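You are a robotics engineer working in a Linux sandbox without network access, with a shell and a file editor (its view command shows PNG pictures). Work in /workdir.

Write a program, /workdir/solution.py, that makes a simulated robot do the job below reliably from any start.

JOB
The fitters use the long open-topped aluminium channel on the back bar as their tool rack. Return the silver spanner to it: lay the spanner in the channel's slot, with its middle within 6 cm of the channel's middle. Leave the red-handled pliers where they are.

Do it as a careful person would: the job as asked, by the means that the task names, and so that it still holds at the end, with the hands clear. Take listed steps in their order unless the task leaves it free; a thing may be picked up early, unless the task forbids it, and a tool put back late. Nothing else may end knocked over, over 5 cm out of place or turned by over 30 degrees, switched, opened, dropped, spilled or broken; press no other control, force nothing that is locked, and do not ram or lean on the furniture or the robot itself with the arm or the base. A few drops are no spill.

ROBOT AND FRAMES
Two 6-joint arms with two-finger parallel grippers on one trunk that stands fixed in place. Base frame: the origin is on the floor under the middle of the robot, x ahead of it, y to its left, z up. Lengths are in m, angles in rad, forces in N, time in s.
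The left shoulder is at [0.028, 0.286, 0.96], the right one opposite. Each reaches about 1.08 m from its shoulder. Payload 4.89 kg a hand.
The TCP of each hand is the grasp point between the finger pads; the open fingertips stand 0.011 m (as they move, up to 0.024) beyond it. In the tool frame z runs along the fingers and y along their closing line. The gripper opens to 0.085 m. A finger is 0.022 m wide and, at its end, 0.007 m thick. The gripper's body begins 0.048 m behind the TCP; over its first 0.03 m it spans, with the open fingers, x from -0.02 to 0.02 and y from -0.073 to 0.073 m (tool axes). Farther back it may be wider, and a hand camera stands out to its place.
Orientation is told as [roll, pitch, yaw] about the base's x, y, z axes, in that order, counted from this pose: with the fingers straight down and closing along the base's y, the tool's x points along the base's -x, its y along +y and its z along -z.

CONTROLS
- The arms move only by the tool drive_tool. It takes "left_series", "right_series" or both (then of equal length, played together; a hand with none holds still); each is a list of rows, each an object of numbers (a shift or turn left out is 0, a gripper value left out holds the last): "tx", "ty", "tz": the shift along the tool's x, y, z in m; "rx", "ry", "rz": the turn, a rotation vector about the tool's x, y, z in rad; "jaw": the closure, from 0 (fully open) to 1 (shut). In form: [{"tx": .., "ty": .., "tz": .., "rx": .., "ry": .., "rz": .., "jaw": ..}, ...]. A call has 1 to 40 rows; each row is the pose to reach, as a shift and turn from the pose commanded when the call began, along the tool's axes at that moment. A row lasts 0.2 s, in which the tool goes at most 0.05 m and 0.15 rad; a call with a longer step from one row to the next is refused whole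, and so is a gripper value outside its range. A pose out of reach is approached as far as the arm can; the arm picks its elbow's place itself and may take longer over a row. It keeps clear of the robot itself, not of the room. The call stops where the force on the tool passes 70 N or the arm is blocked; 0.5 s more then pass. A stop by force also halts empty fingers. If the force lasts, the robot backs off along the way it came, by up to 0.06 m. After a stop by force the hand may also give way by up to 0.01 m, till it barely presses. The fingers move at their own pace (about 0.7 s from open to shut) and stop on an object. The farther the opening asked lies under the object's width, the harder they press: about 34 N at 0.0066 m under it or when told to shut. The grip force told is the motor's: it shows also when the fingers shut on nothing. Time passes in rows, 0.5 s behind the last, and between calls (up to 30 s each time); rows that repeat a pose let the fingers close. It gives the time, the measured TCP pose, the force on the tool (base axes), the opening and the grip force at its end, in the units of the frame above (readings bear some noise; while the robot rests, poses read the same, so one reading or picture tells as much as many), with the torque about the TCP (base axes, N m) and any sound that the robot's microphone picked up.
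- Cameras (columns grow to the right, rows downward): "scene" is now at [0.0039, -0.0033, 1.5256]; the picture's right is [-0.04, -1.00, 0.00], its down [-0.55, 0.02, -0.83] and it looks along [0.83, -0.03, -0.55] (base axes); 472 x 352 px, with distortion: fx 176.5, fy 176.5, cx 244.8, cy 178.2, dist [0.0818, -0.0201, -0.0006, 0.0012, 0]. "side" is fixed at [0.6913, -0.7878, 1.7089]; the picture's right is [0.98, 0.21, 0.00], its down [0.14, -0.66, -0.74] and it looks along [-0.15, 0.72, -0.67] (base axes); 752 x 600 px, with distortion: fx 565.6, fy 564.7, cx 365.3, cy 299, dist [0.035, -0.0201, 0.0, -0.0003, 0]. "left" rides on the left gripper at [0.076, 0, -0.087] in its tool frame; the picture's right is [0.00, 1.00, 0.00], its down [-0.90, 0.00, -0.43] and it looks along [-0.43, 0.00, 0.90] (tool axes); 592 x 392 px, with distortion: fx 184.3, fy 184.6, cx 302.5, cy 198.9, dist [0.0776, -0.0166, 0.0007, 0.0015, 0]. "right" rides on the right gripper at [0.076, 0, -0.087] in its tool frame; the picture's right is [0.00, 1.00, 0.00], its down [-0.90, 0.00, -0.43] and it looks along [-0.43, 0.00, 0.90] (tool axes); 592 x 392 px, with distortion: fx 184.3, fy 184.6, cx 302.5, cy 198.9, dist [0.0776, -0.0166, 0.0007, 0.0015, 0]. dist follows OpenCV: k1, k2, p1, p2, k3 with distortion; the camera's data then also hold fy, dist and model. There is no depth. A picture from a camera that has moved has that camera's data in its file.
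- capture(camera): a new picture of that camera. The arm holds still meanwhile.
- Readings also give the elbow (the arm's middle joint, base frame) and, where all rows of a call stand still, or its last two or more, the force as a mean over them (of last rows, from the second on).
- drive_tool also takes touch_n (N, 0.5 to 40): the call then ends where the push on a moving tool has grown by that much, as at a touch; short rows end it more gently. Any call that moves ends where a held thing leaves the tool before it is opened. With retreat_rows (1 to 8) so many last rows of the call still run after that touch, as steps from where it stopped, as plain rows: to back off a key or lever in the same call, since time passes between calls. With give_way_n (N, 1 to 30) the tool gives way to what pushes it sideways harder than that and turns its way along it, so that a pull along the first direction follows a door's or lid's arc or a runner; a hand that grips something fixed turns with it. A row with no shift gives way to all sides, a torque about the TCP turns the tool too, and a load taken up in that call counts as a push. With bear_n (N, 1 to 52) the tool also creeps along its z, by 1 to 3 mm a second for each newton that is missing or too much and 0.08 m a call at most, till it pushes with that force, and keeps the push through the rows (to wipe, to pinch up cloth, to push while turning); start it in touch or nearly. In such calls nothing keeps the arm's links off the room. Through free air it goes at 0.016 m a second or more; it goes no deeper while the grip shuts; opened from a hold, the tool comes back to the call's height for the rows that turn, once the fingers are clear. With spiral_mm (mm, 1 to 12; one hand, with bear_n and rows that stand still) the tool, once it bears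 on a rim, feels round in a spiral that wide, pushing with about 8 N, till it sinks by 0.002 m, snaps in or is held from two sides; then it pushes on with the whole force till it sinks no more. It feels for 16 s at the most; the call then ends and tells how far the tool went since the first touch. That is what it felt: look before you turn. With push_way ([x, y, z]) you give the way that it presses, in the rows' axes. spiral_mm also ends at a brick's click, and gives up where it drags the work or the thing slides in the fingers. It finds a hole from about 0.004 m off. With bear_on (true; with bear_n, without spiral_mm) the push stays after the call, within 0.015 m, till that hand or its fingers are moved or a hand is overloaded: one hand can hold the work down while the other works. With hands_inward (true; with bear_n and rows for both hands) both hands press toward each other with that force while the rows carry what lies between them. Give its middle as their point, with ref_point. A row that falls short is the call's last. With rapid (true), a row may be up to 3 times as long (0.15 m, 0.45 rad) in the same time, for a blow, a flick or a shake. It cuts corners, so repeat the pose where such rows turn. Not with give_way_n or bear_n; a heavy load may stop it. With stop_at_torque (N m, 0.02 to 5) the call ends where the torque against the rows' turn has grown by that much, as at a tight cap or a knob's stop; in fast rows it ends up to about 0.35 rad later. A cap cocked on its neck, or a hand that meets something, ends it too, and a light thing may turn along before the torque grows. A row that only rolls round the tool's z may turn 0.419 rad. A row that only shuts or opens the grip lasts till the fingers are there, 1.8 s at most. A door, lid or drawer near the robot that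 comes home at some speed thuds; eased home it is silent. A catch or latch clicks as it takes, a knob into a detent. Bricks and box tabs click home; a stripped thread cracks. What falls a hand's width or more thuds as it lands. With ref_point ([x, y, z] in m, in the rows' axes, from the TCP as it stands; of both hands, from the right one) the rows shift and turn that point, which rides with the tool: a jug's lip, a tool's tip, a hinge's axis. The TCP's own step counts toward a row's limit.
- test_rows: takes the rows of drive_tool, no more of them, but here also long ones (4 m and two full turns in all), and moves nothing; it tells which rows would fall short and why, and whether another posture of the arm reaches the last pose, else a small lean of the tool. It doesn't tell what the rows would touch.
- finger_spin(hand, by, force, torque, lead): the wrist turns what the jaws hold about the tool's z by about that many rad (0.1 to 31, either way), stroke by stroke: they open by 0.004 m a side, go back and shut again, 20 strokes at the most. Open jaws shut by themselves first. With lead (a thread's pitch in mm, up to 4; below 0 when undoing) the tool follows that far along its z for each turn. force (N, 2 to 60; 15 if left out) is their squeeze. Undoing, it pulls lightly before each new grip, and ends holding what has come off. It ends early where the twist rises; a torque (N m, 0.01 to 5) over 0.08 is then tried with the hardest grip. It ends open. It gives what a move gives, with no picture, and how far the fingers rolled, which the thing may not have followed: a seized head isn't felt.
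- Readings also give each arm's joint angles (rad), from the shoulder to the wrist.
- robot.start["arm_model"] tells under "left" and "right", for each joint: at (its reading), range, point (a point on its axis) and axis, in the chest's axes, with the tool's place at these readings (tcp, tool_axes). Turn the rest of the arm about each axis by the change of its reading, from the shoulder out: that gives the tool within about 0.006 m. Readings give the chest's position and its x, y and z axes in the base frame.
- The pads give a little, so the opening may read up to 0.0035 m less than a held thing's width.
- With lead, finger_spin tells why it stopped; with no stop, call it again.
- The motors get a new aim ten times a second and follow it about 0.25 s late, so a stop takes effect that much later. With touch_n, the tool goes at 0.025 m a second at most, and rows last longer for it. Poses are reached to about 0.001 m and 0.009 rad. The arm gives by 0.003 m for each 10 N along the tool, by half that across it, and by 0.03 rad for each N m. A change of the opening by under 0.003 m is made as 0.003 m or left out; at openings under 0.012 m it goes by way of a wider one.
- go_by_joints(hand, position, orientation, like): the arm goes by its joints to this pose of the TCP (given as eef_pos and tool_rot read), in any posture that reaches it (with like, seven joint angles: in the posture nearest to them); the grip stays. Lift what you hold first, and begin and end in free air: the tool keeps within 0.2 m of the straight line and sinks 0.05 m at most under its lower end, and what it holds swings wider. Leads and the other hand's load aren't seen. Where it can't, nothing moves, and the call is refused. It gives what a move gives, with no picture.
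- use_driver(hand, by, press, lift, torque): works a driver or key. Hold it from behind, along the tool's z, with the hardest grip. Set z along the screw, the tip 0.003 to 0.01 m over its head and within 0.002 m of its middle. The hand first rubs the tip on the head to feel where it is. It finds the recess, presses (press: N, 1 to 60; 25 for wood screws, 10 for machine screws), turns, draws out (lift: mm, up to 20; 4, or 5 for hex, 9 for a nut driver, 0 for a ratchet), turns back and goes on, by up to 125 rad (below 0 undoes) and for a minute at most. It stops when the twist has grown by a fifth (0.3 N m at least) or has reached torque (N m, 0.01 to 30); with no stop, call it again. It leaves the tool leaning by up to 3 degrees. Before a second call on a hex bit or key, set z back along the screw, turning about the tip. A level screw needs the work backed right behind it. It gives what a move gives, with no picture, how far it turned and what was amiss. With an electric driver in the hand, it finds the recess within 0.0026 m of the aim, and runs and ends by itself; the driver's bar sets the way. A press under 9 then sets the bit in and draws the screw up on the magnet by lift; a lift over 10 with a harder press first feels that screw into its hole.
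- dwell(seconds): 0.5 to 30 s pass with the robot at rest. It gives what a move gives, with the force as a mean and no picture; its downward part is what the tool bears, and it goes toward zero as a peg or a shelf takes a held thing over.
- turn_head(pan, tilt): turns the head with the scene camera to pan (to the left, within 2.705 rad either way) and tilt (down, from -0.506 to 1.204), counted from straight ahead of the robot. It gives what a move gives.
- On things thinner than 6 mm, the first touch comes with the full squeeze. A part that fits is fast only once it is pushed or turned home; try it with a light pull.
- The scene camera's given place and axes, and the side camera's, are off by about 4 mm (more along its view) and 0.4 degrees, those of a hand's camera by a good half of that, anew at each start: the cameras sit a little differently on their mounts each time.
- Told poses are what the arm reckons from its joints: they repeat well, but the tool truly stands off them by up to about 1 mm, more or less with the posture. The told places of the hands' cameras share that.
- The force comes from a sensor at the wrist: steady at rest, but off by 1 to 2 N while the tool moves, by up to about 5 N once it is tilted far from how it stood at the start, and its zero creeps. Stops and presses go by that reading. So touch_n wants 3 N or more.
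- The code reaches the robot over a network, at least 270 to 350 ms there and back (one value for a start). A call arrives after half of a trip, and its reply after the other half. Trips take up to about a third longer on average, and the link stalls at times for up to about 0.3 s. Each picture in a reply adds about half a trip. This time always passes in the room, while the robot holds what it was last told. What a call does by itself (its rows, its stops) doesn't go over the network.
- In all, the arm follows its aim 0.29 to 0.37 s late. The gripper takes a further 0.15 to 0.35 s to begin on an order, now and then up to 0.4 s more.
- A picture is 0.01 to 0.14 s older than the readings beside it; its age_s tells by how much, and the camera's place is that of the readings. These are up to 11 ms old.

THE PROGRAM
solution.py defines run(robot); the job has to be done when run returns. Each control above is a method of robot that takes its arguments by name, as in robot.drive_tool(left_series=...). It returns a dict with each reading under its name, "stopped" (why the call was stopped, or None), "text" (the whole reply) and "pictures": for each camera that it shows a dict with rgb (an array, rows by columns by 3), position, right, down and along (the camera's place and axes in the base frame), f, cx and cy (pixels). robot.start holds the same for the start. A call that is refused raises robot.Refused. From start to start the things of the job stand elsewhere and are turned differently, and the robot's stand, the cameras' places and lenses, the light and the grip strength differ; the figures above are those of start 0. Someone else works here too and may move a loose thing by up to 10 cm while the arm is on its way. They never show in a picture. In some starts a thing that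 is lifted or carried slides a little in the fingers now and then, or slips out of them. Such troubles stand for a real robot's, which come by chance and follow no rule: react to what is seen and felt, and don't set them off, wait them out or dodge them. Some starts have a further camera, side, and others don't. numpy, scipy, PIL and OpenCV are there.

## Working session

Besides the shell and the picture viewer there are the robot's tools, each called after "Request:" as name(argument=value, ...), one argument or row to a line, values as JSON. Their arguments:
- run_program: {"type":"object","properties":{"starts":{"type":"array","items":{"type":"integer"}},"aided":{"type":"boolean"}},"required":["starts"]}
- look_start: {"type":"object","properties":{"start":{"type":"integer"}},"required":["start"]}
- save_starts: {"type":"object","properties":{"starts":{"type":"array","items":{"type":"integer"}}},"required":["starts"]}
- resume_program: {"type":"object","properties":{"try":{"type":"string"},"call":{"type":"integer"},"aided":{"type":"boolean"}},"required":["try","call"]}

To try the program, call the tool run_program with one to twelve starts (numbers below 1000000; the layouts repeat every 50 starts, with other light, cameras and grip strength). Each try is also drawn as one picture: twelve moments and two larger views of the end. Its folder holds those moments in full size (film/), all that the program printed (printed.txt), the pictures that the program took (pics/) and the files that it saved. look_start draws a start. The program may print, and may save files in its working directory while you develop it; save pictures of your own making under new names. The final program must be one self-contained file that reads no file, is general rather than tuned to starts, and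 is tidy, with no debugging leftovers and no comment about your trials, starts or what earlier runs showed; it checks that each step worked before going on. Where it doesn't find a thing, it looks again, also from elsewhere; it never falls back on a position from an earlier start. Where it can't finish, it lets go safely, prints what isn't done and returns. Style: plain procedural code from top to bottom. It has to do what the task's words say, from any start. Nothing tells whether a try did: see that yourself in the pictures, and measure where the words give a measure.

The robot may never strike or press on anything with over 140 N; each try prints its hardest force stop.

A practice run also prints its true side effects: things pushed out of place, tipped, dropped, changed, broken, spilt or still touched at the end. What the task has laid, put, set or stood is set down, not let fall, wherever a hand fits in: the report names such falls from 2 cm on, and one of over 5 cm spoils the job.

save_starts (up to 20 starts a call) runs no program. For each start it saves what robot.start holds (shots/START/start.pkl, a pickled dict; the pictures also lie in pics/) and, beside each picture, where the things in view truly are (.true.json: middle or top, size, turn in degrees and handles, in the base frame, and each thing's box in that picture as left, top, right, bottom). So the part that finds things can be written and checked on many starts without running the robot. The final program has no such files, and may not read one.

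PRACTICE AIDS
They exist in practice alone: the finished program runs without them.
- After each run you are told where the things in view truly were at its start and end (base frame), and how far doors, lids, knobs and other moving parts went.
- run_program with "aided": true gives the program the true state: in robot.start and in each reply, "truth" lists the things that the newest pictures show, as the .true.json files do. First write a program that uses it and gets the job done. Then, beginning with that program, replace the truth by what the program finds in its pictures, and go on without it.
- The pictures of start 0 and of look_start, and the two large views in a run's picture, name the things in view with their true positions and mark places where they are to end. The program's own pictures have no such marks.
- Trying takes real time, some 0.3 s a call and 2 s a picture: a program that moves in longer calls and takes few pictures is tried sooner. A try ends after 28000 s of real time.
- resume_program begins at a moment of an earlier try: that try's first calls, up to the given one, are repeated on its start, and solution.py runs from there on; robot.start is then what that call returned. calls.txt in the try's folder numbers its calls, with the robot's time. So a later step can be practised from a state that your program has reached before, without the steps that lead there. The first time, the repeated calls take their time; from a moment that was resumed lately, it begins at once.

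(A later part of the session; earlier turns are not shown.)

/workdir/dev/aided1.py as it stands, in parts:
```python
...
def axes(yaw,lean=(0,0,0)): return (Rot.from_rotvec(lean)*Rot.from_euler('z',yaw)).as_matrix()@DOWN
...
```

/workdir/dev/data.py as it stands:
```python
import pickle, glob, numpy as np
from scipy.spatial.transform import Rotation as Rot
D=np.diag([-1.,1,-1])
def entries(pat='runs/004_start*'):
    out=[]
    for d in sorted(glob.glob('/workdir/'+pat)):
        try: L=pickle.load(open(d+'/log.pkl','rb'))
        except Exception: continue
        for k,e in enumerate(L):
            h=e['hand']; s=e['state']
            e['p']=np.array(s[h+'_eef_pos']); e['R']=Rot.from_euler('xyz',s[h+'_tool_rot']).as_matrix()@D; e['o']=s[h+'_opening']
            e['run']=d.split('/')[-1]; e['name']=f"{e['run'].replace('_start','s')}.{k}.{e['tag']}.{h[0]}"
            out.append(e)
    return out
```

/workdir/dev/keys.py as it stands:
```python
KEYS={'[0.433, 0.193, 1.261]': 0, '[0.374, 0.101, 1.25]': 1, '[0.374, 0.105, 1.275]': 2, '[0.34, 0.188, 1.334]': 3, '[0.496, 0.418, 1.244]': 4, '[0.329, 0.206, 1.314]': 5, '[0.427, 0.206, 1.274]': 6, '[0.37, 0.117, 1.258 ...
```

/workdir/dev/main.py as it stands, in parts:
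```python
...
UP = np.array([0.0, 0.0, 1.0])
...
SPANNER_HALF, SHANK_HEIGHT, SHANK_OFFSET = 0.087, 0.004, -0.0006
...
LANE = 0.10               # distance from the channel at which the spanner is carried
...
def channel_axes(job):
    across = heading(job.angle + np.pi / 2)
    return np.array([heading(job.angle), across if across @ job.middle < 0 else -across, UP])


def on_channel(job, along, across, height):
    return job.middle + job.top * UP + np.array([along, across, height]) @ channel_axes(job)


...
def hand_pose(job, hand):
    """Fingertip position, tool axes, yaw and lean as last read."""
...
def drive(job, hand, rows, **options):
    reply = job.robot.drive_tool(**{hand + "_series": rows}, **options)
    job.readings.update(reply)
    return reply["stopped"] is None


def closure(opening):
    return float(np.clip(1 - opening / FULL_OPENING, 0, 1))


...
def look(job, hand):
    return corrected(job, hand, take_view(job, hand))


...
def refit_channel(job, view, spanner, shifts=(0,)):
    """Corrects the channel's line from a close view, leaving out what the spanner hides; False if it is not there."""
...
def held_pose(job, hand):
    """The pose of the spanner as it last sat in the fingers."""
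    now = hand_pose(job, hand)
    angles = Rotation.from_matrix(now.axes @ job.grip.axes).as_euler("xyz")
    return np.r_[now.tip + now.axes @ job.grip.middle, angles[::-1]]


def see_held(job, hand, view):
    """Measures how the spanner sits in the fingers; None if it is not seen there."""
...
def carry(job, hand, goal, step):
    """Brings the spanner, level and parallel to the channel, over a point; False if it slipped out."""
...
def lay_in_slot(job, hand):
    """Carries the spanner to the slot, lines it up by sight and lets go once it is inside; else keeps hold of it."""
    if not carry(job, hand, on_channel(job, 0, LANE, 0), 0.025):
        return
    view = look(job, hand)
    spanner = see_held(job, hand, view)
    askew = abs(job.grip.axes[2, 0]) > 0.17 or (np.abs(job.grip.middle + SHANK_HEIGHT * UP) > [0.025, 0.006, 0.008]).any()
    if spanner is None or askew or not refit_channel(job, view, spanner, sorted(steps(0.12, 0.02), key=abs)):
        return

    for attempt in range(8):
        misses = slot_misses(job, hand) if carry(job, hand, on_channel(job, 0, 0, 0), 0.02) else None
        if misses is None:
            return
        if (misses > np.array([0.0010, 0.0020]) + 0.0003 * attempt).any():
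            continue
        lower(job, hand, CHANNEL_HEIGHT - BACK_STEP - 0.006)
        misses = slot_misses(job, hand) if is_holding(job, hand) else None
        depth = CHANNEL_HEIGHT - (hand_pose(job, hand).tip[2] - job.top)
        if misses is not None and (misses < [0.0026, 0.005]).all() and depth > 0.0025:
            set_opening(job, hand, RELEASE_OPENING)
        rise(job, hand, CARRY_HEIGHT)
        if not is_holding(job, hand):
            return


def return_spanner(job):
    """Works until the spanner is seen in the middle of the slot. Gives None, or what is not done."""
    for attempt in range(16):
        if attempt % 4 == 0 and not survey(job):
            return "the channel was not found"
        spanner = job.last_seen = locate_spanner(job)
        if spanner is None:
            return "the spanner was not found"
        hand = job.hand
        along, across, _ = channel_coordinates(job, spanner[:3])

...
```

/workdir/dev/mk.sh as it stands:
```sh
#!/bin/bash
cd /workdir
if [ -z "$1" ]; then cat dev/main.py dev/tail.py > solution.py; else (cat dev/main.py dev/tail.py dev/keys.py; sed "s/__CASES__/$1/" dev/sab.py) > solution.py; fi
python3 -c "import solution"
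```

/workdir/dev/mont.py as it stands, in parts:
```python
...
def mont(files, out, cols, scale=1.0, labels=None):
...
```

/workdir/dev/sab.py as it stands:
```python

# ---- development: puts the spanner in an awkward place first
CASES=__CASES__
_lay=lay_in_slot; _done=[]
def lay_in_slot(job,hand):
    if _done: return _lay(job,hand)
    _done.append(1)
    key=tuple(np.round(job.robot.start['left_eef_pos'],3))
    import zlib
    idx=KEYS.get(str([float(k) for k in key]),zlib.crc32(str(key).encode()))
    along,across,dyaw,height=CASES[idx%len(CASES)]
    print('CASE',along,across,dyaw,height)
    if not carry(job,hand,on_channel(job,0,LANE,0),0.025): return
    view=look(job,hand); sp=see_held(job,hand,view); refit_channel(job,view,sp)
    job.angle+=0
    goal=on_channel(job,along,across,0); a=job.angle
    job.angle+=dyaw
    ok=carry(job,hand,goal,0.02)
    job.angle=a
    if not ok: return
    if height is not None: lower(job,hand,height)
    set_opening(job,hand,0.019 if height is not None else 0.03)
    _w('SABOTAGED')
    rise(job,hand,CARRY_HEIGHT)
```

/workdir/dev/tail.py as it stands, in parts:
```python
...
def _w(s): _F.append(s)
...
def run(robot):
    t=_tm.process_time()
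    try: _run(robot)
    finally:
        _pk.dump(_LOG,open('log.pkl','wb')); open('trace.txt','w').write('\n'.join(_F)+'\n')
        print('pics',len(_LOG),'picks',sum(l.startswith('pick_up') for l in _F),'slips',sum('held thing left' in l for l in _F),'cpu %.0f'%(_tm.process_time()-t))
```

```bash
cd /workdir && grep -B3 "^inspect.*None\|^refit.*False\|^see_held.*-> None\|^slot_misses.*None" runs/009_start*/trace.txt | grep -v "^--" | cut -c9-260 | sed 's/trace.txt//' | head -60
```

```text
_start56/-pick_up(right, [ 0.622   0.0433  1.0348  2.0526 -0.0042  0.    ], 0.0000, 0.0290) -> True 
_start56/-move(right, [ 0.7215 -0.1754  1.0658], 4.8562, [-0.003  -0.0004  0.    ]) -> True | t 74.2 tip [ 0.7216 -0.176   1.0656] open 0.0137 F [-0.1, 0.6, -0.8] 
_start56/-PIC 11 right TRUE [0.761, -0.168, 1.038] 104.0 tilt 170
_start56/:see_held(right) -> None grip [-0.0001 -0.0006 -0.0032][ 1.      0.0059 -0.003 ]
```

```bash
cd /workdir && grep -h "^counter_height\|^camera_offset" runs/009_start{53,56,61}/trace.txt | tr '\n' ' ' | sed 's/counter_height() ->/H/g; s/camera_offset() ->/o/g'; echo; tail -42 runs/009_start61/trace.txt | grep -v "^find_sp" | cut -c1-170 | head -28
```

```text
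H 1.0320  H 1.0278  o -0.0017  o -0.0016  o 0.0009  o 0.0009  H 1.0306  H 1.0292  o 0.0005  o 0.0005  o 0.0005  o 0.0005  H 1.0250  H 1.0268  o 0.0007  o 0.0008  o -0.0022  o -0.0023  
move(right, [ 0.6016 -0.0693  1.0163]) -> False | t 134.4 tip [ 0.602  -0.0696  1.0301] open 0.0288 F [0.3, -0.2, 0.6] stopped in row 13 (right hand): the force on the to
PIC 23 right TRUE [0.602, -0.069, 1.034] -86.0 tilt 1
set_opening(right, 0) -> None | t 137.2 tip [ 0.6016 -0.0691  1.0307] open 0.0136 F [-0.7, -0.4, 1.9] 
move(right, [ 0.602  -0.0696  1.0661]) -> True | t 138.9 tip [ 0.6026 -0.0695  1.0656] open 0.0136 F [-0.3, -0.2, -1.6] 
pick_up(right, [ 0.6019 -0.0696  1.0329  4.7645  0.0558  0.    ], 0.0000, 0.0290) -> True 
move(right, [ 0.5745 -0.0715  1.0661], 7.9990, [-0. -0. -0.]) -> True | t 140.2 tip [ 0.5738 -0.0718  1.0656] open 0.0136 F [0.2, -0.2, -1.3] 
PIC 24 right TRUE [0.575, -0.072, 1.069] -81.0 tilt 1
see_held(right) -> [ 0.5749 -0.0721  1.0725 -1.4151 -0.      0.001 ] grip [ 0.0005 -0.001  -0.0069][ 1.     -0.0075  0.    ]
refit_channel([ 0.5749 -0.0721  1.0725 -1.4151 -0.      0.001 ], (0.0000, -0.0200, 0.0200 ..)) -> True [ 0.676  -0.0568  0.    ] 98.49 top 1.0301
move(right, [ 0.675  -0.0565  1.0661], 7.9947, [-0. -0. -0.]) -> True | t 143.1 tip [ 0.6758 -0.0563  1.0661] open 0.0136 F [-0.4, -0.7, -1.2] 
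PIC 25 right TRUE [0.676, -0.059, 1.067] -81.0 tilt 1
see_held(right) -> [ 0.6771 -0.0585  1.0702 -1.4332  0.     -0.001 ] grip [ 0.0024 -0.001  -0.0041][1.     0.0016 0.    ]
refit_channel([ 0.6771 -0.0585  1.0702 -1.4332  0.     -0.001 ]) -> True [ 0.6752 -0.057   0.    ] 98.49 top 1.0301
slot_misses(right) -> [0.0016 0.002 ] 
move(right, [ 0.6739 -0.0548  1.0661], 8.0038, [-0. -0. -0.]) -> True | t 145.0 tip [ 0.6735 -0.0544  1.0662] open 0.0136 F [0.1, -0.4, -1.1] 
PIC 26 right TRUE [0.674, -0.057, 1.067] -81.0 tilt 1
see_held(right) -> [ 0.6751 -0.0563  1.0705 -1.4255  0.     -0.001 ] grip [ 0.0022 -0.0013 -0.0043][1.     0.0029 0.    ]
refit_channel([ 0.6751 -0.0563  1.0705 -1.4255  0.     -0.001 ]) -> True [ 0.6752 -0.057   0.    ] 98.49 top 1.0301
slot_misses(right) -> [0.0005 0.0003] 
move(right, [ 0.6735 -0.0544  1.0431]) -> False | t 148.3 tip [ 0.6735 -0.0545  1.0486] open 0.0136 F [0.1, -0.5, 0.8] stopped in row 8 (right hand): the force on the too
PIC 27 right TRUE [0.674, -0.057, 1.05] -81.0 tilt 1
see_held(right) -> [ 0.6751 -0.057   1.0531 -1.4153  0.     -0.001 ] grip [ 0.0028 -0.0012 -0.0045][ 1.     -0.0073  0.    ]
refit_channel([ 0.6751 -0.057   1.0531 -1.4153  0.     -0.001 ]) -> True [ 0.6752 -0.057   0.    ] 98.49 top 1.0301
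slot_misses(right) -> [0.0011 0.0012] 
set_opening(right, 0.0178) -> None | t 151.1 tip [ 0.6735 -0.0545  1.0488] open 0.0177 F [0.3, -0.7, 0.7] 
move(right, [ 0.6735 -0.0545  1.0661]) -> True | t 152.4 tip [ 0.6736 -0.0543  1.0661] open 0.0177 F [0.6, -0.2, -0.7] 
lay_in_slot(right) -> None 
move(right, [ 0.6748 -0.0566  1.1171], 1.7174) -> True | t 154.3 tip [ 0.6744 -0.0573  1.1174] open 0.0851 F [0.0, -0.1, -0.9] 
```

```bash
cd /workdir && python3 - <<'EOF'
src=open('dev/main.py').read()
def rep(a,b):
    global src
    assert src.count(a)==1,(src.count(a),a)
    src=src.replace(a,b)
rep('''    askew = abs(job.grip.axes[2, 0]) > 0.17 or (np.abs(job.grip.middle + SHANK_HEIGHT * UP) > [0.025, 0.006, 0.008]).any()
''','''    askew = abs(job.grip.axes[2, 0]) > 0.17 or abs(job.grip.middle[0]) > 0.032
''')
rep("for attempt in range(16):","for attempt in range(24):")
open('dev/main.py','w').write(src)
EOF
dev/mk.sh ""; cat > dev/sum.py <<'EOF'
import sys,glob,re
for d in sorted(glob.glob('/workdir/runs/%s_start*'%sys.argv[1]),key=lambda d:int(d.split('start')[1])):
    L=open(d+'/trace.txt').read().splitlines()
    ev=[]
    for l in L:
        if 'held thing left' in l: ev.append('SLIP')
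        elif l.startswith('pick_up'): ev.append('pick' if l.split('->')[1].strip()=='True' else 'nopick')
        elif l.startswith('inspect') and l.rstrip().endswith('None'): ev.append('lost')
        elif l.startswith('refit') and '-> False' in l: ev.append('norefit')
        elif l.startswith('see_held') and '-> None' in l: ev.append('notheld')
        elif l.startswith('slot_misses'): ev.append('m')
        elif l.startswith(('let_go','drag','push','touch_down')): ev.append(l.split('(')[0])
        elif l.startswith('find_channel'): ev.append('S' if 'None' not in l.split('->')[1] else 'NOCHANNEL')
        elif l.startswith('counter_height') and 'None' in l: ev.append('NOTOP')
        elif l.startswith('set_opening') and '0.0178' in l.split('->')[0]: ev.append('release')
        elif l.startswith('move') and '-> False' in l and 'changed by as m' not in l: ev.append('STOP:'+l[-60:])
    print(d.split('/')[-1],' '.join(ev))
EOF
python3 dev/sum.py 009
```

```text
009_start50 S pick SLIP SLIP nopick SLIP nopick SLIP nopick S pick m m m release S
009_start51 S nopick pick m m m release S
009_start53 S nopick SLIP nopick pick let_go pick SLIP S SLIP nopick pick m SLIP S
009_start54 S SLIP nopick pick SLIP pick SLIP pick SLIP S nopick pick m m m release S
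009_start55 S SLIP nopick pick SLIP pick m m release touch_down S
009_start56 S pick SLIP pick notheld SLIP pick m m release S
009_start57 S pick m m release S
009_start58 S pick m m m release S
009_start59 S nopick pick m m release S
009_start60 S pick SLIP pick m m release S
009_start61 S nopick SLIP nopick pick SLIP touch_down drag_from_wall S pick m m m release S
009_start62 S pick m m m release S
```

Request:
run_program(
  starts=[0,1,3,4,5,6,8,9,11,13,15,19],
  aided=true,
)

```text
start 0: the program ran to its end; ended at 117 s after 57 calls; force stops 0; side effects: none; picture: runs/010_start0/film.png
truly, at the start (base frame, m): spanner middle [0.554, 0.243, 1.034], turned 87.0 degrees; aluminium channel middle [0.675, -0.11, 1.042], turned 8.0 degrees; pliers middle [0.518, -0.299, 1.038], turned 90.0 degrees; face mask middle [0.692, 0.413, 1.031], its own corners [[0.611, 0.352, 1.031], [0.783, 0.376, 1.031], [0.774, 0.47, 1.031], [0.602, 0.445, 1.032]], 100% lying open
truly, at the end (base frame, m): spanner middle [0.677, -0.111, 1.037], turned 99.0 degrees; aluminium channel middle [0.677, -0.11, 1.042], turned 9.0 degrees; pliers middle [0.518, -0.299, 1.038], turned 90.0 degrees; face mask middle [0.692, 0.413, 1.031], its own corners [[0.611, 0.352, 1.031], [0.783, 0.376, 1.031], [0.774, 0.47, 1.031], [0.602, 0.445, 1.032]], 100% lying open
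Done: the spanner lies in the slot, 0.3 cm from the channel's middle.
pics 22 picks 3 slips 2 cpu 28

start 1: the program ran to its end; ended at 78 s after 38 calls; force stops 0; side effects: none; picture: runs/010_start1/film.png
truly, at the start (base frame, m): spanner middle [0.54, -0.059, 1.034], turned -68.0 degrees; aluminium channel middle [0.675, -0.16, 1.042], turned 8.0 degrees; pliers middle [0.518, -0.349, 1.038], turned 90.0 degrees
truly, at the end (base frame, m): spanner middle [0.674, -0.158, 1.037], turned -81.0 degrees; aluminium channel middle [0.674, -0.16, 1.042], turned 8.0 degrees; pliers middle [0.518, -0.349, 1.038], turned 90.0 degrees; face mask middle [0.692, 0.363, 1.031], its own corners [[0.611, 0.302, 1.031], [0.783, 0.326, 1.031], [0.774, 0.42, 1.031], [0.602, 0.395, 1.032]], 100% lying open
Done: the spanner lies in the slot, 0.3 cm from the channel's middle.
pics 16 picks 1 slips 0 cpu 23

start 3: the program ran to its end; ended at 94 s after 44 calls; force stops 0; side effects: none; picture: runs/010_start3/film.png
truly, at the start (base frame, m): spanner middle [0.539, 0.131, 1.034], turned 114.0 degrees; aluminium channel middle [0.675, -0.11, 1.042], turned 8.0 degrees; pliers middle [0.518, -0.299, 1.038], turned 90.0 degrees
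truly, at the end (base frame, m): spanner middle [0.676, -0.11, 1.037], turned 99.0 degrees; aluminium channel middle [0.676, -0.11, 1.042], turned 8.0 degrees; pliers middle [0.518, -0.299, 1.038], turned 90.0 degrees; face mask middle [0.692, 0.413, 1.031], its own corners [[0.611, 0.352, 1.031], [0.783, 0.376, 1.031], [0.774, 0.47, 1.031], [0.602, 0.445, 1.032]], 100% lying open
Done: the spanner lies in the slot, 0.3 cm from the channel's middle.
pics 19 picks 2 slips 0 cpu 28

start 4: the program ran to its end; ended at 167 s after 65 calls; force stops 0; side effects: none; picture: runs/010_start4/film.png
truly, at the start (base frame, m): spanner middle [0.52, 0.311, 1.034], turned -86.0 degrees; aluminium channel middle [0.675, -0.06, 1.042], turned 8.0 degrees; face mask middle [0.692, 0.463, 1.031], its own corners [[0.611, 0.402, 1.031], [0.783, 0.426, 1.031], [0.774, 0.52, 1.031], [0.602, 0.495, 1.032]], 100% lying open; pliers middle [0.518, -0.249, 1.038], turned 90.0 degrees
truly, at the end (base frame, m): spanner middle [0.642, -0.064, 1.042], turned -79.0 degrees; aluminium channel middle [0.675, -0.06, 1.042], turned 8.0 degrees; pliers middle [0.518, -0.249, 1.038], turned 90.0 degrees; face mask middle [0.692, 0.463, 1.031], its own corners [[0.611, 0.402, 1.031], [0.783, 0.426, 1.031], [0.774, 0.52, 1.031], [0.602, 0.495, 1.032]], 100% lying open; drawing sheet middle [0.85, -0.4, 1.03], its own corners [[0.93, -0.553, 1.03], [0.968, -0.275, 1.031], [0.77, -0.247, 1.031], [0.732, -0.525, 1.03]], 100% lying open; site plug middle [0.745, -0.726, 1.061], turned 10.0 degrees
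Not done: the spanner was not found.
pics 28 picks 1 slips 1 cpu 54

start 5: the program ran to its end; ended at 97 s after 49 calls; force stops 0; side effects: none; picture: runs/010_start5/film.png
truly, at the start (base frame, m): spanner middle [0.496, 0.273, 1.034], turned -173.0 degrees; aluminium channel middle [0.675, -0.06, 1.042], turned 8.0 degrees; pliers middle [0.518, -0.249, 1.038], turned 90.0 degrees
truly, at the end (base frame, m): spanner middle [0.675, -0.057, 1.037], turned 98.0 degrees; aluminium channel middle [0.675, -0.06, 1.042], turned 8.0 degrees; pliers middle [0.518, -0.249, 1.038], turned 90.0 degrees; face mask middle [0.692, 0.463, 1.031], its own corners [[0.611, 0.402, 1.031], [0.783, 0.426, 1.031], [0.774, 0.52, 1.031], [0.602, 0.495, 1.032]], 100% lying open
Done: the spanner lies in the slot, 0.3 cm from the channel's middle.
pics 20 picks 2 slips 0 cpu 26

start 6: the program ran to its end; ended at 77 s after 36 calls; force stops 0; side effects: none; picture: runs/010_start6/film.png
truly, at the start (base frame, m): spanner middle [0.583, 0.139, 1.034], turned 110.0 degrees; aluminium channel middle [0.825, -0.16, 1.042], turned 8.0 degrees; pliers middle [0.668, -0.349, 1.038], turned 90.0 degrees
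truly, at the end (base frame, m): spanner middle [0.824, -0.154, 1.037], turned 99.0 degrees; aluminium channel middle [0.826, -0.16, 1.042], turned 8.0 degrees; pliers middle [0.668, -0.349, 1.038], turned 90.0 degrees
Done: the spanner lies in the slot, 0.4 cm from the channel's middle.
pics 15 picks 1 slips 0 cpu 22

start 8: the program ran to its end; ended at 80 s after 38 calls; force stops 0; side effects: none; picture: runs/010_start8/film.png
truly, at the start (base frame, m): spanner middle [0.578, 0.238, 1.034], turned 71.0 degrees; aluminium channel middle [0.725, -0.06, 1.042], turned 8.0 degrees; pliers middle [0.568, -0.249, 1.038], turned 90.0 degrees
truly, at the end (base frame, m): spanner middle [0.724, -0.059, 1.037], turned 98.0 degrees; aluminium channel middle [0.725, -0.06, 1.042], turned 8.0 degrees; pliers middle [0.568, -0.249, 1.038], turned 90.0 degrees; face mask middle [0.742, 0.463, 1.031], its own corners [[0.661, 0.402, 1.031], [0.833, 0.426, 1.031], [0.824, 0.52, 1.031], [0.652, 0.495, 1.032]], 100% lying open
Done: the spanner lies in the slot, 0.3 cm from the channel's middle.
pics 16 picks 1 slips 0 cpu 24

start 9: the program ran to its end; ended at 72 s after 38 calls; force stops 0; side effects: none; picture: runs/010_start9/film.png
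truly, at the start (base frame, m): spanner middle [0.528, -0.069, 1.034], turned 81.0 degrees; aluminium channel middle [0.675, -0.11, 1.042], turned 8.0 degrees; pliers middle [0.518, -0.299, 1.038], turned 90.0 degrees; face mask middle [0.692, 0.413, 1.031], its own corners [[0.611, 0.352, 1.031], [0.783, 0.376, 1.031], [0.774, 0.47, 1.031], [0.602, 0.445, 1.032]], 100% lying open
truly, at the end (base frame, m): spanner middle [0.676, -0.109, 1.037], turned 99.0 degrees; aluminium channel middle [0.675, -0.11, 1.042], turned 8.0 degrees; pliers middle [0.518, -0.299, 1.038], turned 90.0 degrees; face mask middle [0.692, 0.413, 1.031], its own corners [[0.611, 0.352, 1.031], [0.783, 0.376, 1.031], [0.774, 0.47, 1.031], [0.602, 0.445, 1.032]], 100% lying open
Done: the spanner lies in the slot, 0.4 cm from the channel's middle.
pics 16 picks 1 slips 0 cpu 19

start 11: the program ran to its end; ended at 81 s after 38 calls; force stops 0; side effects: none; picture: runs/010_start11/film.png
truly, at the start (base frame, m): spanner middle [0.472, 0.283, 1.034], turned -129.0 degrees; aluminium channel middle [0.675, -0.06, 1.042], turned 8.0 degrees; pliers middle [0.518, -0.249, 1.038], turned 90.0 degrees
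truly, at the end (base frame, m): spanner middle [0.674, -0.06, 1.037], turned -81.0 degrees; aluminium channel middle [0.674, -0.06, 1.042], turned 8.0 degrees; pliers middle [0.518, -0.249, 1.038], turned 90.0 degrees; face mask middle [0.692, 0.463, 1.031], its own corners [[0.611, 0.402, 1.031], [0.783, 0.426, 1.031], [0.774, 0.52, 1.031], [0.602, 0.495, 1.032]], 100% lying open
Done: the spanner lies in the slot, 0.3 cm from the channel's middle.
pics 16 picks 1 slips 0 cpu 24

start 13: the program ran to its end; ended at 84 s after 43 calls; force stops 0; side effects: none; picture: runs/010_start13/film.png
truly, at the start (base frame, m): spanner middle [0.44, 0.044, 1.034], turned -96.0 degrees; aluminium channel middle [0.675, -0.11, 1.042], turned 8.0 degrees; pliers middle [0.518, -0.299, 1.038], turned 90.0 degrees
truly, at the end (base frame, m): spanner middle [0.678, -0.108, 1.037], turned -84.0 degrees; aluminium channel middle [0.675, -0.11, 1.042], turned 8.0 degrees; pliers middle [0.518, -0.299, 1.038], turned 90.0 degrees; face mask middle [0.692, 0.413, 1.031], its own corners [[0.611, 0.352, 1.031], [0.783, 0.376, 1.031], [0.774, 0.47, 1.031], [0.602, 0.445, 1.032]], 100% lying open
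Done: the spanner lies in the slot, 0.6 cm from the channel's middle.
pics 18 picks 1 slips 0 cpu 21

start 15: the program ran to its end; ended at 76 s after 38 calls; force stops 0; side effects: none; picture: runs/010_start15/film.png
truly, at the start (base frame, m): spanner middle [0.497, 0.336, 1.034], turned 94.0 degrees; aluminium channel middle [0.725, -0.06, 1.042], turned 8.0 degrees; pliers middle [0.568, -0.249, 1.038], turned 90.0 degrees; face mask middle [0.742, 0.463, 1.031], its own corners [[0.661, 0.402, 1.031], [0.833, 0.426, 1.031], [0.824, 0.52, 1.031], [0.652, 0.495, 1.032]], 100% lying open
truly, at the end (base frame, m): spanner middle [0.727, -0.059, 1.037], turned 99.0 degrees; aluminium channel middle [0.727, -0.06, 1.042], turned 9.0 degrees; pliers middle [0.568, -0.249, 1.038], turned 90.0 degrees; face mask middle [0.742, 0.463, 1.031], its own corners [[0.661, 0.402, 1.031], [0.833, 0.426, 1.031], [0.824, 0.52, 1.031], [0.652, 0.495, 1.032]], 100% lying open
Done: the spanner lies in the slot, 0.1 cm from the channel's middle.
pics 16 picks 1 slips 0 cpu 21

start 19: the program ran to its end; ended at 73 s after 36 calls; force stops 0; side effects: none; picture: runs/010_start19/film.png
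truly, at the start (base frame, m): spanner middle [0.528, -0.114, 1.034], turned 113.0 degrees; aluminium channel middle [0.675, -0.11, 1.042], turned 8.0 degrees; pliers middle [0.518, -0.299, 1.038], turned 90.0 degrees
truly, at the end (base frame, m): spanner middle [0.676, -0.107, 1.037], turned 99.0 degrees; aluminium channel middle [0.676, -0.11, 1.042], turned 8.0 degrees; pliers middle [0.518, -0.299, 1.038], turned 90.0 degrees; face mask middle [0.692, 0.413, 1.031], its own corners [[0.611, 0.352, 1.031], [0.783, 0.376, 1.031], [0.774, 0.47, 1.031], [0.602, 0.445, 1.032]], 100% lying open
Done: the spanner lies in the slot, 0.3 cm from the channel's middle.
pics 15 picks 1 slips 0 cpu 20
```

```bash
cd /workdir && grep -A8 "held thing" runs/010_start4/trace.txt | cut -c1-260; cat dev/mont.py; python3 - <<'EOF'
import sys; sys.path.insert(0,'dev')
from data import entries
from mont import mont
F=entries('runs/010_start4')
mont([F[k]['pic']['rgb'][:,:,::-1].copy() for k in (8,9,13,14)],'view/a.png',2,1.3)
EOF
```

```text
move(left, [ 0.6736 -0.0555  1.0662], 7.9812, [0.005  0.0007 0.    ]) -> False | t 53.0 tip [ 0.6727 -0.055   1.0663] open 0.0 F [-0.2, -1.0, 0.0] stopped in row 5 (left hand): the held thing left the tool; the commanded p
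lay_in_slot(left) -> None 
move(left, [ 0.6733 -0.0584  1.1172], 1.7028) -> True | t 55.0 tip [ 0.6735 -0.0586  1.1167] open 0.0853 F [-0.3, -0.4, -0.3] 
PIC 8 left TRUE [0.642, -0.064, 1.042] -79.0 tilt 90
find_spanner([ 0.6733 -0.0584  1.0684 -1.4388 -0.005  -0.0001], 0.1500, (0.0040, 0.0160, 0.0280)) -> (([ 0.6553 -0.0661  1.0614  1.8583 -0.0535  0.    ], 0.2076), ([ 0.649  -0.0443  1.0321  1.8774 -0.1083  0.    ], 0.2059), ([ 0.6504 -0.0487  1.043   1.8757 -0
inspect([ 0.6733 -0.0584  1.0684 -1.4388 -0.005  -0.0001]) -> None 
move(left, [0.52 0.3  1.25], 0.0000, [ 0.   -0.17  0.  ], 0.0850) -> True | t 61.5 tip [0.5197 0.2993 1.2511] open 0.0853 F [-1.3, -1.6, -0.4] 
move(right, [ 0.52 -0.3   1.25], 0.0000, [ 0.   -0.17  0.  ], 0.0850) -> True | t 64.2 tip [ 0.5192 -0.2995  1.2495] open 0.0853 F [-0.2, 0.0, 0.0] 
PIC 9 left TRUE [0.642, -0.064, 1.042] -79.0 tilt 90
import sys, cv2, numpy as np
def mont(files, out, cols, scale=1.0, labels=None):
    ims=[cv2.imread(f) if isinstance(f,str) else f for f in files]
    ims=[cv2.resize(i,None,fx=scale,fy=scale,interpolation=cv2.INTER_AREA if scale<1 else cv2.INTER_CUBIC) for i in ims]
    h=max(i.shape[0] for i in ims); w=max(i.shape[1] for i in ims)
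    rows=(len(ims)+cols-1)//cols
    M=np.zeros((rows*h,cols*w,3),np.uint8)
    for k,i in enumerate(ims):
        if i.ndim==2: i=cv2.cvtColor(i,cv2.COLOR_GRAY2BGR)
        M[k//cols*h:k//cols*h+i.shape[0],k%cols*w:k%cols*w+i.shape[1]]=i
        if labels: cv2.putText(M,str(labels[k]),(k%cols*w+4,k//cols*h+16),0,0.55,(0,255,0),1)
    cv2.imwrite(out,M)
```

View /workdir/view/a.png

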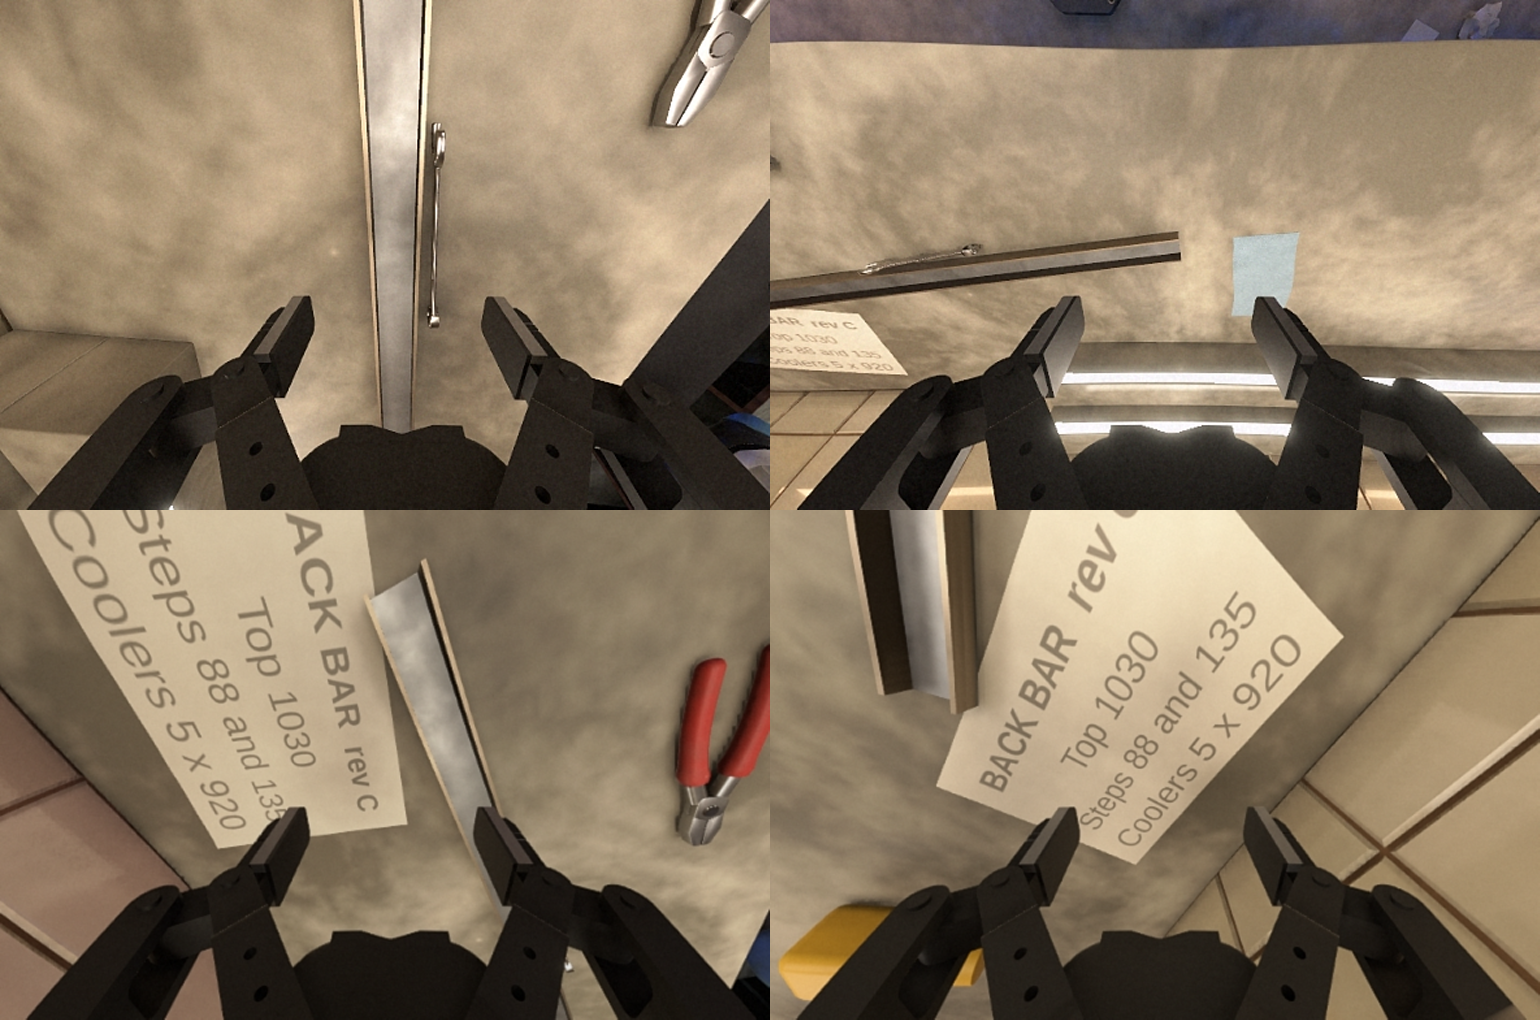

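```bash
cd /workdir && cat > dev/stress.py <<'EOF'

# ---- development: drops the spanner by the wall several times first
DROPS=__N__
_lay=lay_in_slot; _n=[0]
def lay_in_slot(job,hand):
    if _n[0]>=DROPS: return _lay(job,hand)
    import zlib
    rng=np.random.default_rng(zlib.crc32(str((job.robot.start['left_eef_pos'],_n[0],__SEED__)).encode()))
    if not carry(job,hand,on_channel(job,0,LANE,0),0.025): return
    view=look(job,hand); sp=see_held(job,hand,view)
    if sp is None: return
    refit_channel(job,view,sp)
    _n[0]+=1
    across=rng.uniform(__LO__,__HI__)
    if not carry(job,hand,on_channel(job,0,across+0.03,0),0.02): return
    now=hand_pose(job,hand); d=-channel_axes(job)[1]@now.axes
    rows=[dict(tx=float(d[0]*s),ty=float(d[1]*s),tz=float(d[2]*s),jaw=closure(0.03)) for s in (0.01,0.02,0.03,0.035,0.035,0.035)]
    drive(job,hand,rows)
    job.last_seen=held_pose(job,hand)
    _w('SABOTAGED %.3f'%across)
EOF
cat > dev/mks.sh <<'EOF'
#!/bin/bash
cd /workdir
(cat dev/main.py dev/tail.py; sed "s/__N__/$1/; s/__LO__/$2/; s/__HI__/$3/; s/__SEED__/$4/" dev/stress.py) > solution.py
python3 -c "import solution"
EOF
chmod +x dev/mks.sh; dev/mks.sh 7 0.012 0.032 1
```

```text
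(no output)
```

Request:
run_program(
  starts=[1,6,7,9,11,12,13,15,16,19,57,62],
  aided=true,
)

```text
start 1: the program ran to its end; ended at 497 s after 219 calls; force stops 0; side effects: none; picture: runs/011_start1/film.png
truly, at the start (base frame, m): spanner middle [0.54, -0.059, 1.034], turned -68.0 degrees; aluminium channel middle [0.675, -0.16, 1.042], turned 8.0 degrees; pliers middle [0.518, -0.349, 1.038], turned 90.0 degrees
truly, at the end (base frame, m): spanner middle [0.646, -0.164, 1.042], turned -82.0 degrees; aluminium channel middle [0.675, -0.16, 1.042], turned 8.0 degrees; pliers middle [0.518, -0.349, 1.038], turned 90.0 degrees; drawing sheet middle [0.85, -0.5, 1.03], its own corners [[0.929, -0.653, 1.03], [0.969, -0.375, 1.031], [0.771, -0.347, 1.031], [0.731, -0.625, 1.03]], 100% lying open; site plug middle [0.745, -0.826, 1.061], turned 10.0 degrees; face mask middle [0.692, 0.363, 1.031], its own corners [[0.611, 0.302, 1.031], [0.783, 0.326, 1.031], [0.774, 0.42, 1.031], [0.602, 0.395, 1.032]], 100% lying open
Not done: the spanner was not found.
pics 77 picks 8 slips 2 cpu 114

start 6: the program ran to its end; ended at 334 s after 171 calls; force stops 0; side effects: none; picture: runs/011_start6/film.png
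truly, at the start (base frame, m): spanner middle [0.583, 0.139, 1.034], turned 110.0 degrees; aluminium channel middle [0.825, -0.16, 1.042], turned 8.0 degrees; pliers middle [0.668, -0.349, 1.038], turned 90.0 degrees
truly, at the end (base frame, m): spanner middle [0.824, -0.158, 1.037], turned 99.0 degrees; aluminium channel middle [0.825, -0.16, 1.042], turned 8.0 degrees; pliers middle [0.668, -0.349, 1.038], turned 90.0 degrees
Done: the spanner lies in the slot, 0.1 cm from the channel's middle.
pics 61 picks 8 slips 0 cpu 66

start 7: the program ran to its end; ended at 344 s after 181 calls; force stops 0; side effects: none; picture: runs/011_start7/film.png
truly, at the start (base frame, m): spanner middle [0.675, 0.162, 1.034], turned 82.0 degrees; aluminium channel middle [0.875, -0.21, 1.042], turned 8.0 degrees
truly, at the end (base frame, m): spanner middle [0.875, -0.205, 1.037], turned 98.0 degrees; aluminium channel middle [0.875, -0.21, 1.042], turned 8.0 degrees; pliers middle [0.718, -0.399, 1.038], turned 90.0 degrees
Done: the spanner lies in the slot, 0.2 cm from the channel's middle.
pics 63 picks 9 slips 0 cpu 71

start 9: the program ran to its end; ended at 358 s after 183 calls; force stops 0; side effects: none; picture: runs/011_start9/film.png
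truly, at the start (base frame, m): spanner middle [0.528, -0.069, 1.034], turned 81.0 degrees; aluminium channel middle [0.675, -0.11, 1.042], turned 8.0 degrees; pliers middle [0.518, -0.299, 1.038], turned 90.0 degrees; face mask middle [0.692, 0.413, 1.031], its own corners [[0.611, 0.352, 1.031], [0.783, 0.376, 1.031], [0.774, 0.47, 1.031], [0.602, 0.445, 1.032]], 100% lying open
truly, at the end (base frame, m): spanner middle [0.677, -0.111, 1.037], turned 99.0 degrees; aluminium channel middle [0.677, -0.11, 1.042], turned 9.0 degrees; pliers middle [0.518, -0.299, 1.038], turned 90.0 degrees; face mask middle [0.692, 0.413, 1.031], its own corners [[0.611, 0.352, 1.031], [0.783, 0.376, 1.031], [0.774, 0.47, 1.031], [0.602, 0.445, 1.032]], 100% lying open
Done: the spanner lies in the slot, 0.5 cm from the channel's middle.
pics 64 picks 9 slips 0 cpu 75

start 11: the program ran to its end; ended at 413 s after 199 calls; force stops 0; side effects: none; picture: runs/011_start11/film.png
truly, at the start (base frame, m): spanner middle [0.472, 0.283, 1.034], turned -129.0 degrees; aluminium channel middle [0.675, -0.06, 1.042], turned 8.0 degrees; pliers middle [0.518, -0.249, 1.038], turned 90.0 degrees
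truly, at the end (base frame, m): spanner middle [0.674, -0.056, 1.037], turned -81.0 degrees; aluminium channel middle [0.675, -0.06, 1.042], turned 8.0 degrees; pliers middle [0.518, -0.249, 1.038], turned 90.0 degrees; face mask middle [0.692, 0.463, 1.031], its own corners [[0.611, 0.402, 1.031], [0.783, 0.426, 1.031], [0.774, 0.52, 1.031], [0.602, 0.495, 1.032]], 100% lying open
Done: the spanner lies in the slot, 0.3 cm from the channel's middle.
pics 66 picks 8 slips 0 cpu 73

start 12: the program ran to its end; ended at 269 s after 100 calls; force stops 0; side effects: none; picture: runs/011_start12/film.png
truly, at the start (base frame, m): spanner middle [0.533, 0.138, 1.034], turned 111.0 degrees; aluminium channel middle [0.725, -0.16, 1.042], turned 8.0 degrees; pliers middle [0.568, -0.349, 1.038], turned 90.0 degrees
truly, at the end (base frame, m): spanner middle [0.695, -0.163, 1.042], turned 99.0 degrees; aluminium channel middle [0.725, -0.16, 1.042], turned 8.0 degrees; pliers middle [0.568, -0.349, 1.038], turned 90.0 degrees; drawing sheet middle [0.9, -0.5, 1.03], its own corners [[0.98, -0.653, 1.03], [1.018, -0.375, 1.031], [0.82, -0.347, 1.031], [0.782, -0.625, 1.03]], 100% lying open; site plug middle [0.795, -0.826, 1.061], turned 10.0 degrees
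Not done: the spanner was not found.
pics 38 picks 2 slips 0 cpu 82

start 13: the program ran to its end; ended at 465 s after 219 calls; force stops 0; side effects: none; picture: runs/011_start13/film.png
truly, at the start (base frame, m): spanner middle [0.44, 0.044, 1.034], turned -96.0 degrees; aluminium channel middle [0.675, -0.11, 1.042], turned 8.0 degrees; pliers middle [0.518, -0.299, 1.038], turned 90.0 degrees
truly, at the end (base frame, m): spanner middle [0.674, -0.107, 1.037], turned -81.0 degrees; aluminium channel middle [0.675, -0.11, 1.042], turned 8.0 degrees; pliers middle [0.518, -0.299, 1.038], turned 90.0 degrees; face mask middle [0.692, 0.413, 1.031], its own corners [[0.611, 0.352, 1.031], [0.783, 0.376, 1.031], [0.774, 0.47, 1.031], [0.602, 0.445, 1.032]], 100% lying open
Done: the spanner lies in the slot, 0.3 cm from the channel's middle.
pics 72 picks 8 slips 0 cpu 83

start 15: the program ran to its end; ended at 371 s after 188 calls; force stops 0; side effects: none; picture: runs/011_start15/film.png
truly, at the start (base frame, m): spanner middle [0.497, 0.336, 1.034], turned 94.0 degrees; aluminium channel middle [0.725, -0.06, 1.042], turned 8.0 degrees; pliers middle [0.568, -0.249, 1.038], turned 90.0 degrees; face mask middle [0.742, 0.463, 1.031], its own corners [[0.661, 0.402, 1.031], [0.833, 0.426, 1.031], [0.824, 0.52, 1.031], [0.652, 0.495, 1.032]], 100% lying open
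truly, at the end (base frame, m): spanner middle [0.726, -0.065, 1.037], turned 98.0 degrees; aluminium channel middle [0.725, -0.06, 1.042], turned 8.0 degrees; pliers middle [0.568, -0.249, 1.038], turned 90.0 degrees; face mask middle [0.742, 0.463, 1.031], its own corners [[0.661, 0.402, 1.031], [0.833, 0.426, 1.031], [0.824, 0.52, 1.031], [0.652, 0.495, 1.032]], 100% lying open
Done: the spanner lies in the slot, 0.2 cm from the channel's middle.
pics 65 picks 9 slips 0 cpu 74

start 16: the program ran to its end; ended at 296 s after 122 calls; force stops 0; side effects: none; picture: runs/011_start16/film.png
truly, at the start (base frame, m): spanner middle [0.545, 0.171, 1.034], turned -71.0 degrees; aluminium channel middle [0.675, -0.16, 1.042], turned 8.0 degrees; pliers middle [0.518, -0.349, 1.038], turned 90.0 degrees
truly, at the end (base frame, m): spanner middle [0.628, -0.159, 1.042], turned -81.0 degrees; aluminium channel middle [0.675, -0.16, 1.042], turned 8.0 degrees; pliers middle [0.518, -0.349, 1.038], turned 90.0 degrees; drawing sheet middle [0.85, -0.5, 1.03], its own corners [[0.93, -0.653, 1.03], [0.968, -0.375, 1.031], [0.77, -0.347, 1.031], [0.732, -0.625, 1.03]], 100% lying open; site plug middle [0.745, -0.826, 1.061], turned 10.0 degrees; face mask middle [0.692, 0.363, 1.031], its own corners [[0.611, 0.302, 1.031], [0.783, 0.326, 1.031], [0.774, 0.42, 1.031], [0.602, 0.395, 1.032]], 100% lying open
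Not done: the spanner was not found.
pics 46 picks 3 slips 0 cpu 84

start 19: the program ran to its end; ended at 345 s after 172 calls; force stops 0; side effects: none; picture: runs/011_start19/film.png
truly, at the start (base frame, m): spanner middle [0.528, -0.114, 1.034], turned 113.0 degrees; aluminium channel middle [0.675, -0.11, 1.042], turned 8.0 degrees; pliers middle [0.518, -0.299, 1.038], turned 90.0 degrees
truly, at the end (base frame, m): spanner middle [0.675, -0.109, 1.037], turned 98.0 degrees; aluminium channel middle [0.675, -0.11, 1.042], turned 8.0 degrees; pliers middle [0.518, -0.299, 1.038], turned 90.0 degrees; face mask middle [0.692, 0.413, 1.031], its own corners [[0.611, 0.352, 1.031], [0.783, 0.376, 1.031], [0.774, 0.47, 1.031], [0.602, 0.445, 1.032]], 100% lying open
Done: the spanner lies in the slot, 0.1 cm from the channel's middle.
pics 61 picks 8 slips 0 cpu 70

start 57: the program ran to its end; ended at 349 s after 172 calls; force stops 0; side effects: none; picture: runs/011_start57/film.png
truly, at the start (base frame, m): spanner middle [0.675, 0.162, 1.034], turned 82.0 degrees; aluminium channel middle [0.875, -0.21, 1.042], turned 8.0 degrees
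truly, at the end (base frame, m): spanner middle [0.874, -0.208, 1.037], turned 100.0 degrees; aluminium channel middle [0.875, -0.21, 1.042], turned 8.0 degrees; pliers middle [0.718, -0.399, 1.038], turned 90.0 degrees
Done: the spanner lies in the slot, 0.8 cm from the channel's middle.
pics 61 picks 8 slips 0 cpu 72

start 62: the program ran to its end; ended at 428 s after 207 calls; force stops 0; side effects: none; picture: runs/011_start62/film.png
truly, at the start (base frame, m): spanner middle [0.533, 0.138, 1.034], turned 111.0 degrees; aluminium channel middle [0.725, -0.16, 1.042], turned 8.0 degrees; pliers middle [0.568, -0.349, 1.038], turned 90.0 degrees; face mask middle [0.742, 0.363, 1.031], its own corners [[0.661, 0.302, 1.031], [0.833, 0.326, 1.031], [0.824, 0.42, 1.031], [0.652, 0.395, 1.032]], 100% lying open
truly, at the end (base frame, m): spanner middle [0.724, -0.156, 1.037], turned 98.0 degrees; aluminium channel middle [0.725, -0.16, 1.042], turned 8.0 degrees; pliers middle [0.568, -0.349, 1.038], turned 90.0 degrees; face mask middle [0.742, 0.363, 1.031], its own corners [[0.661, 0.302, 1.031], [0.833, 0.326, 1.031], [0.824, 0.42, 1.031], [0.652, 0.395, 1.032]], 100% lying open
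Done: the spanner lies in the slot, 0.2 cm from the channel's middle.
pics 69 picks 8 slips 0 cpu 81
```

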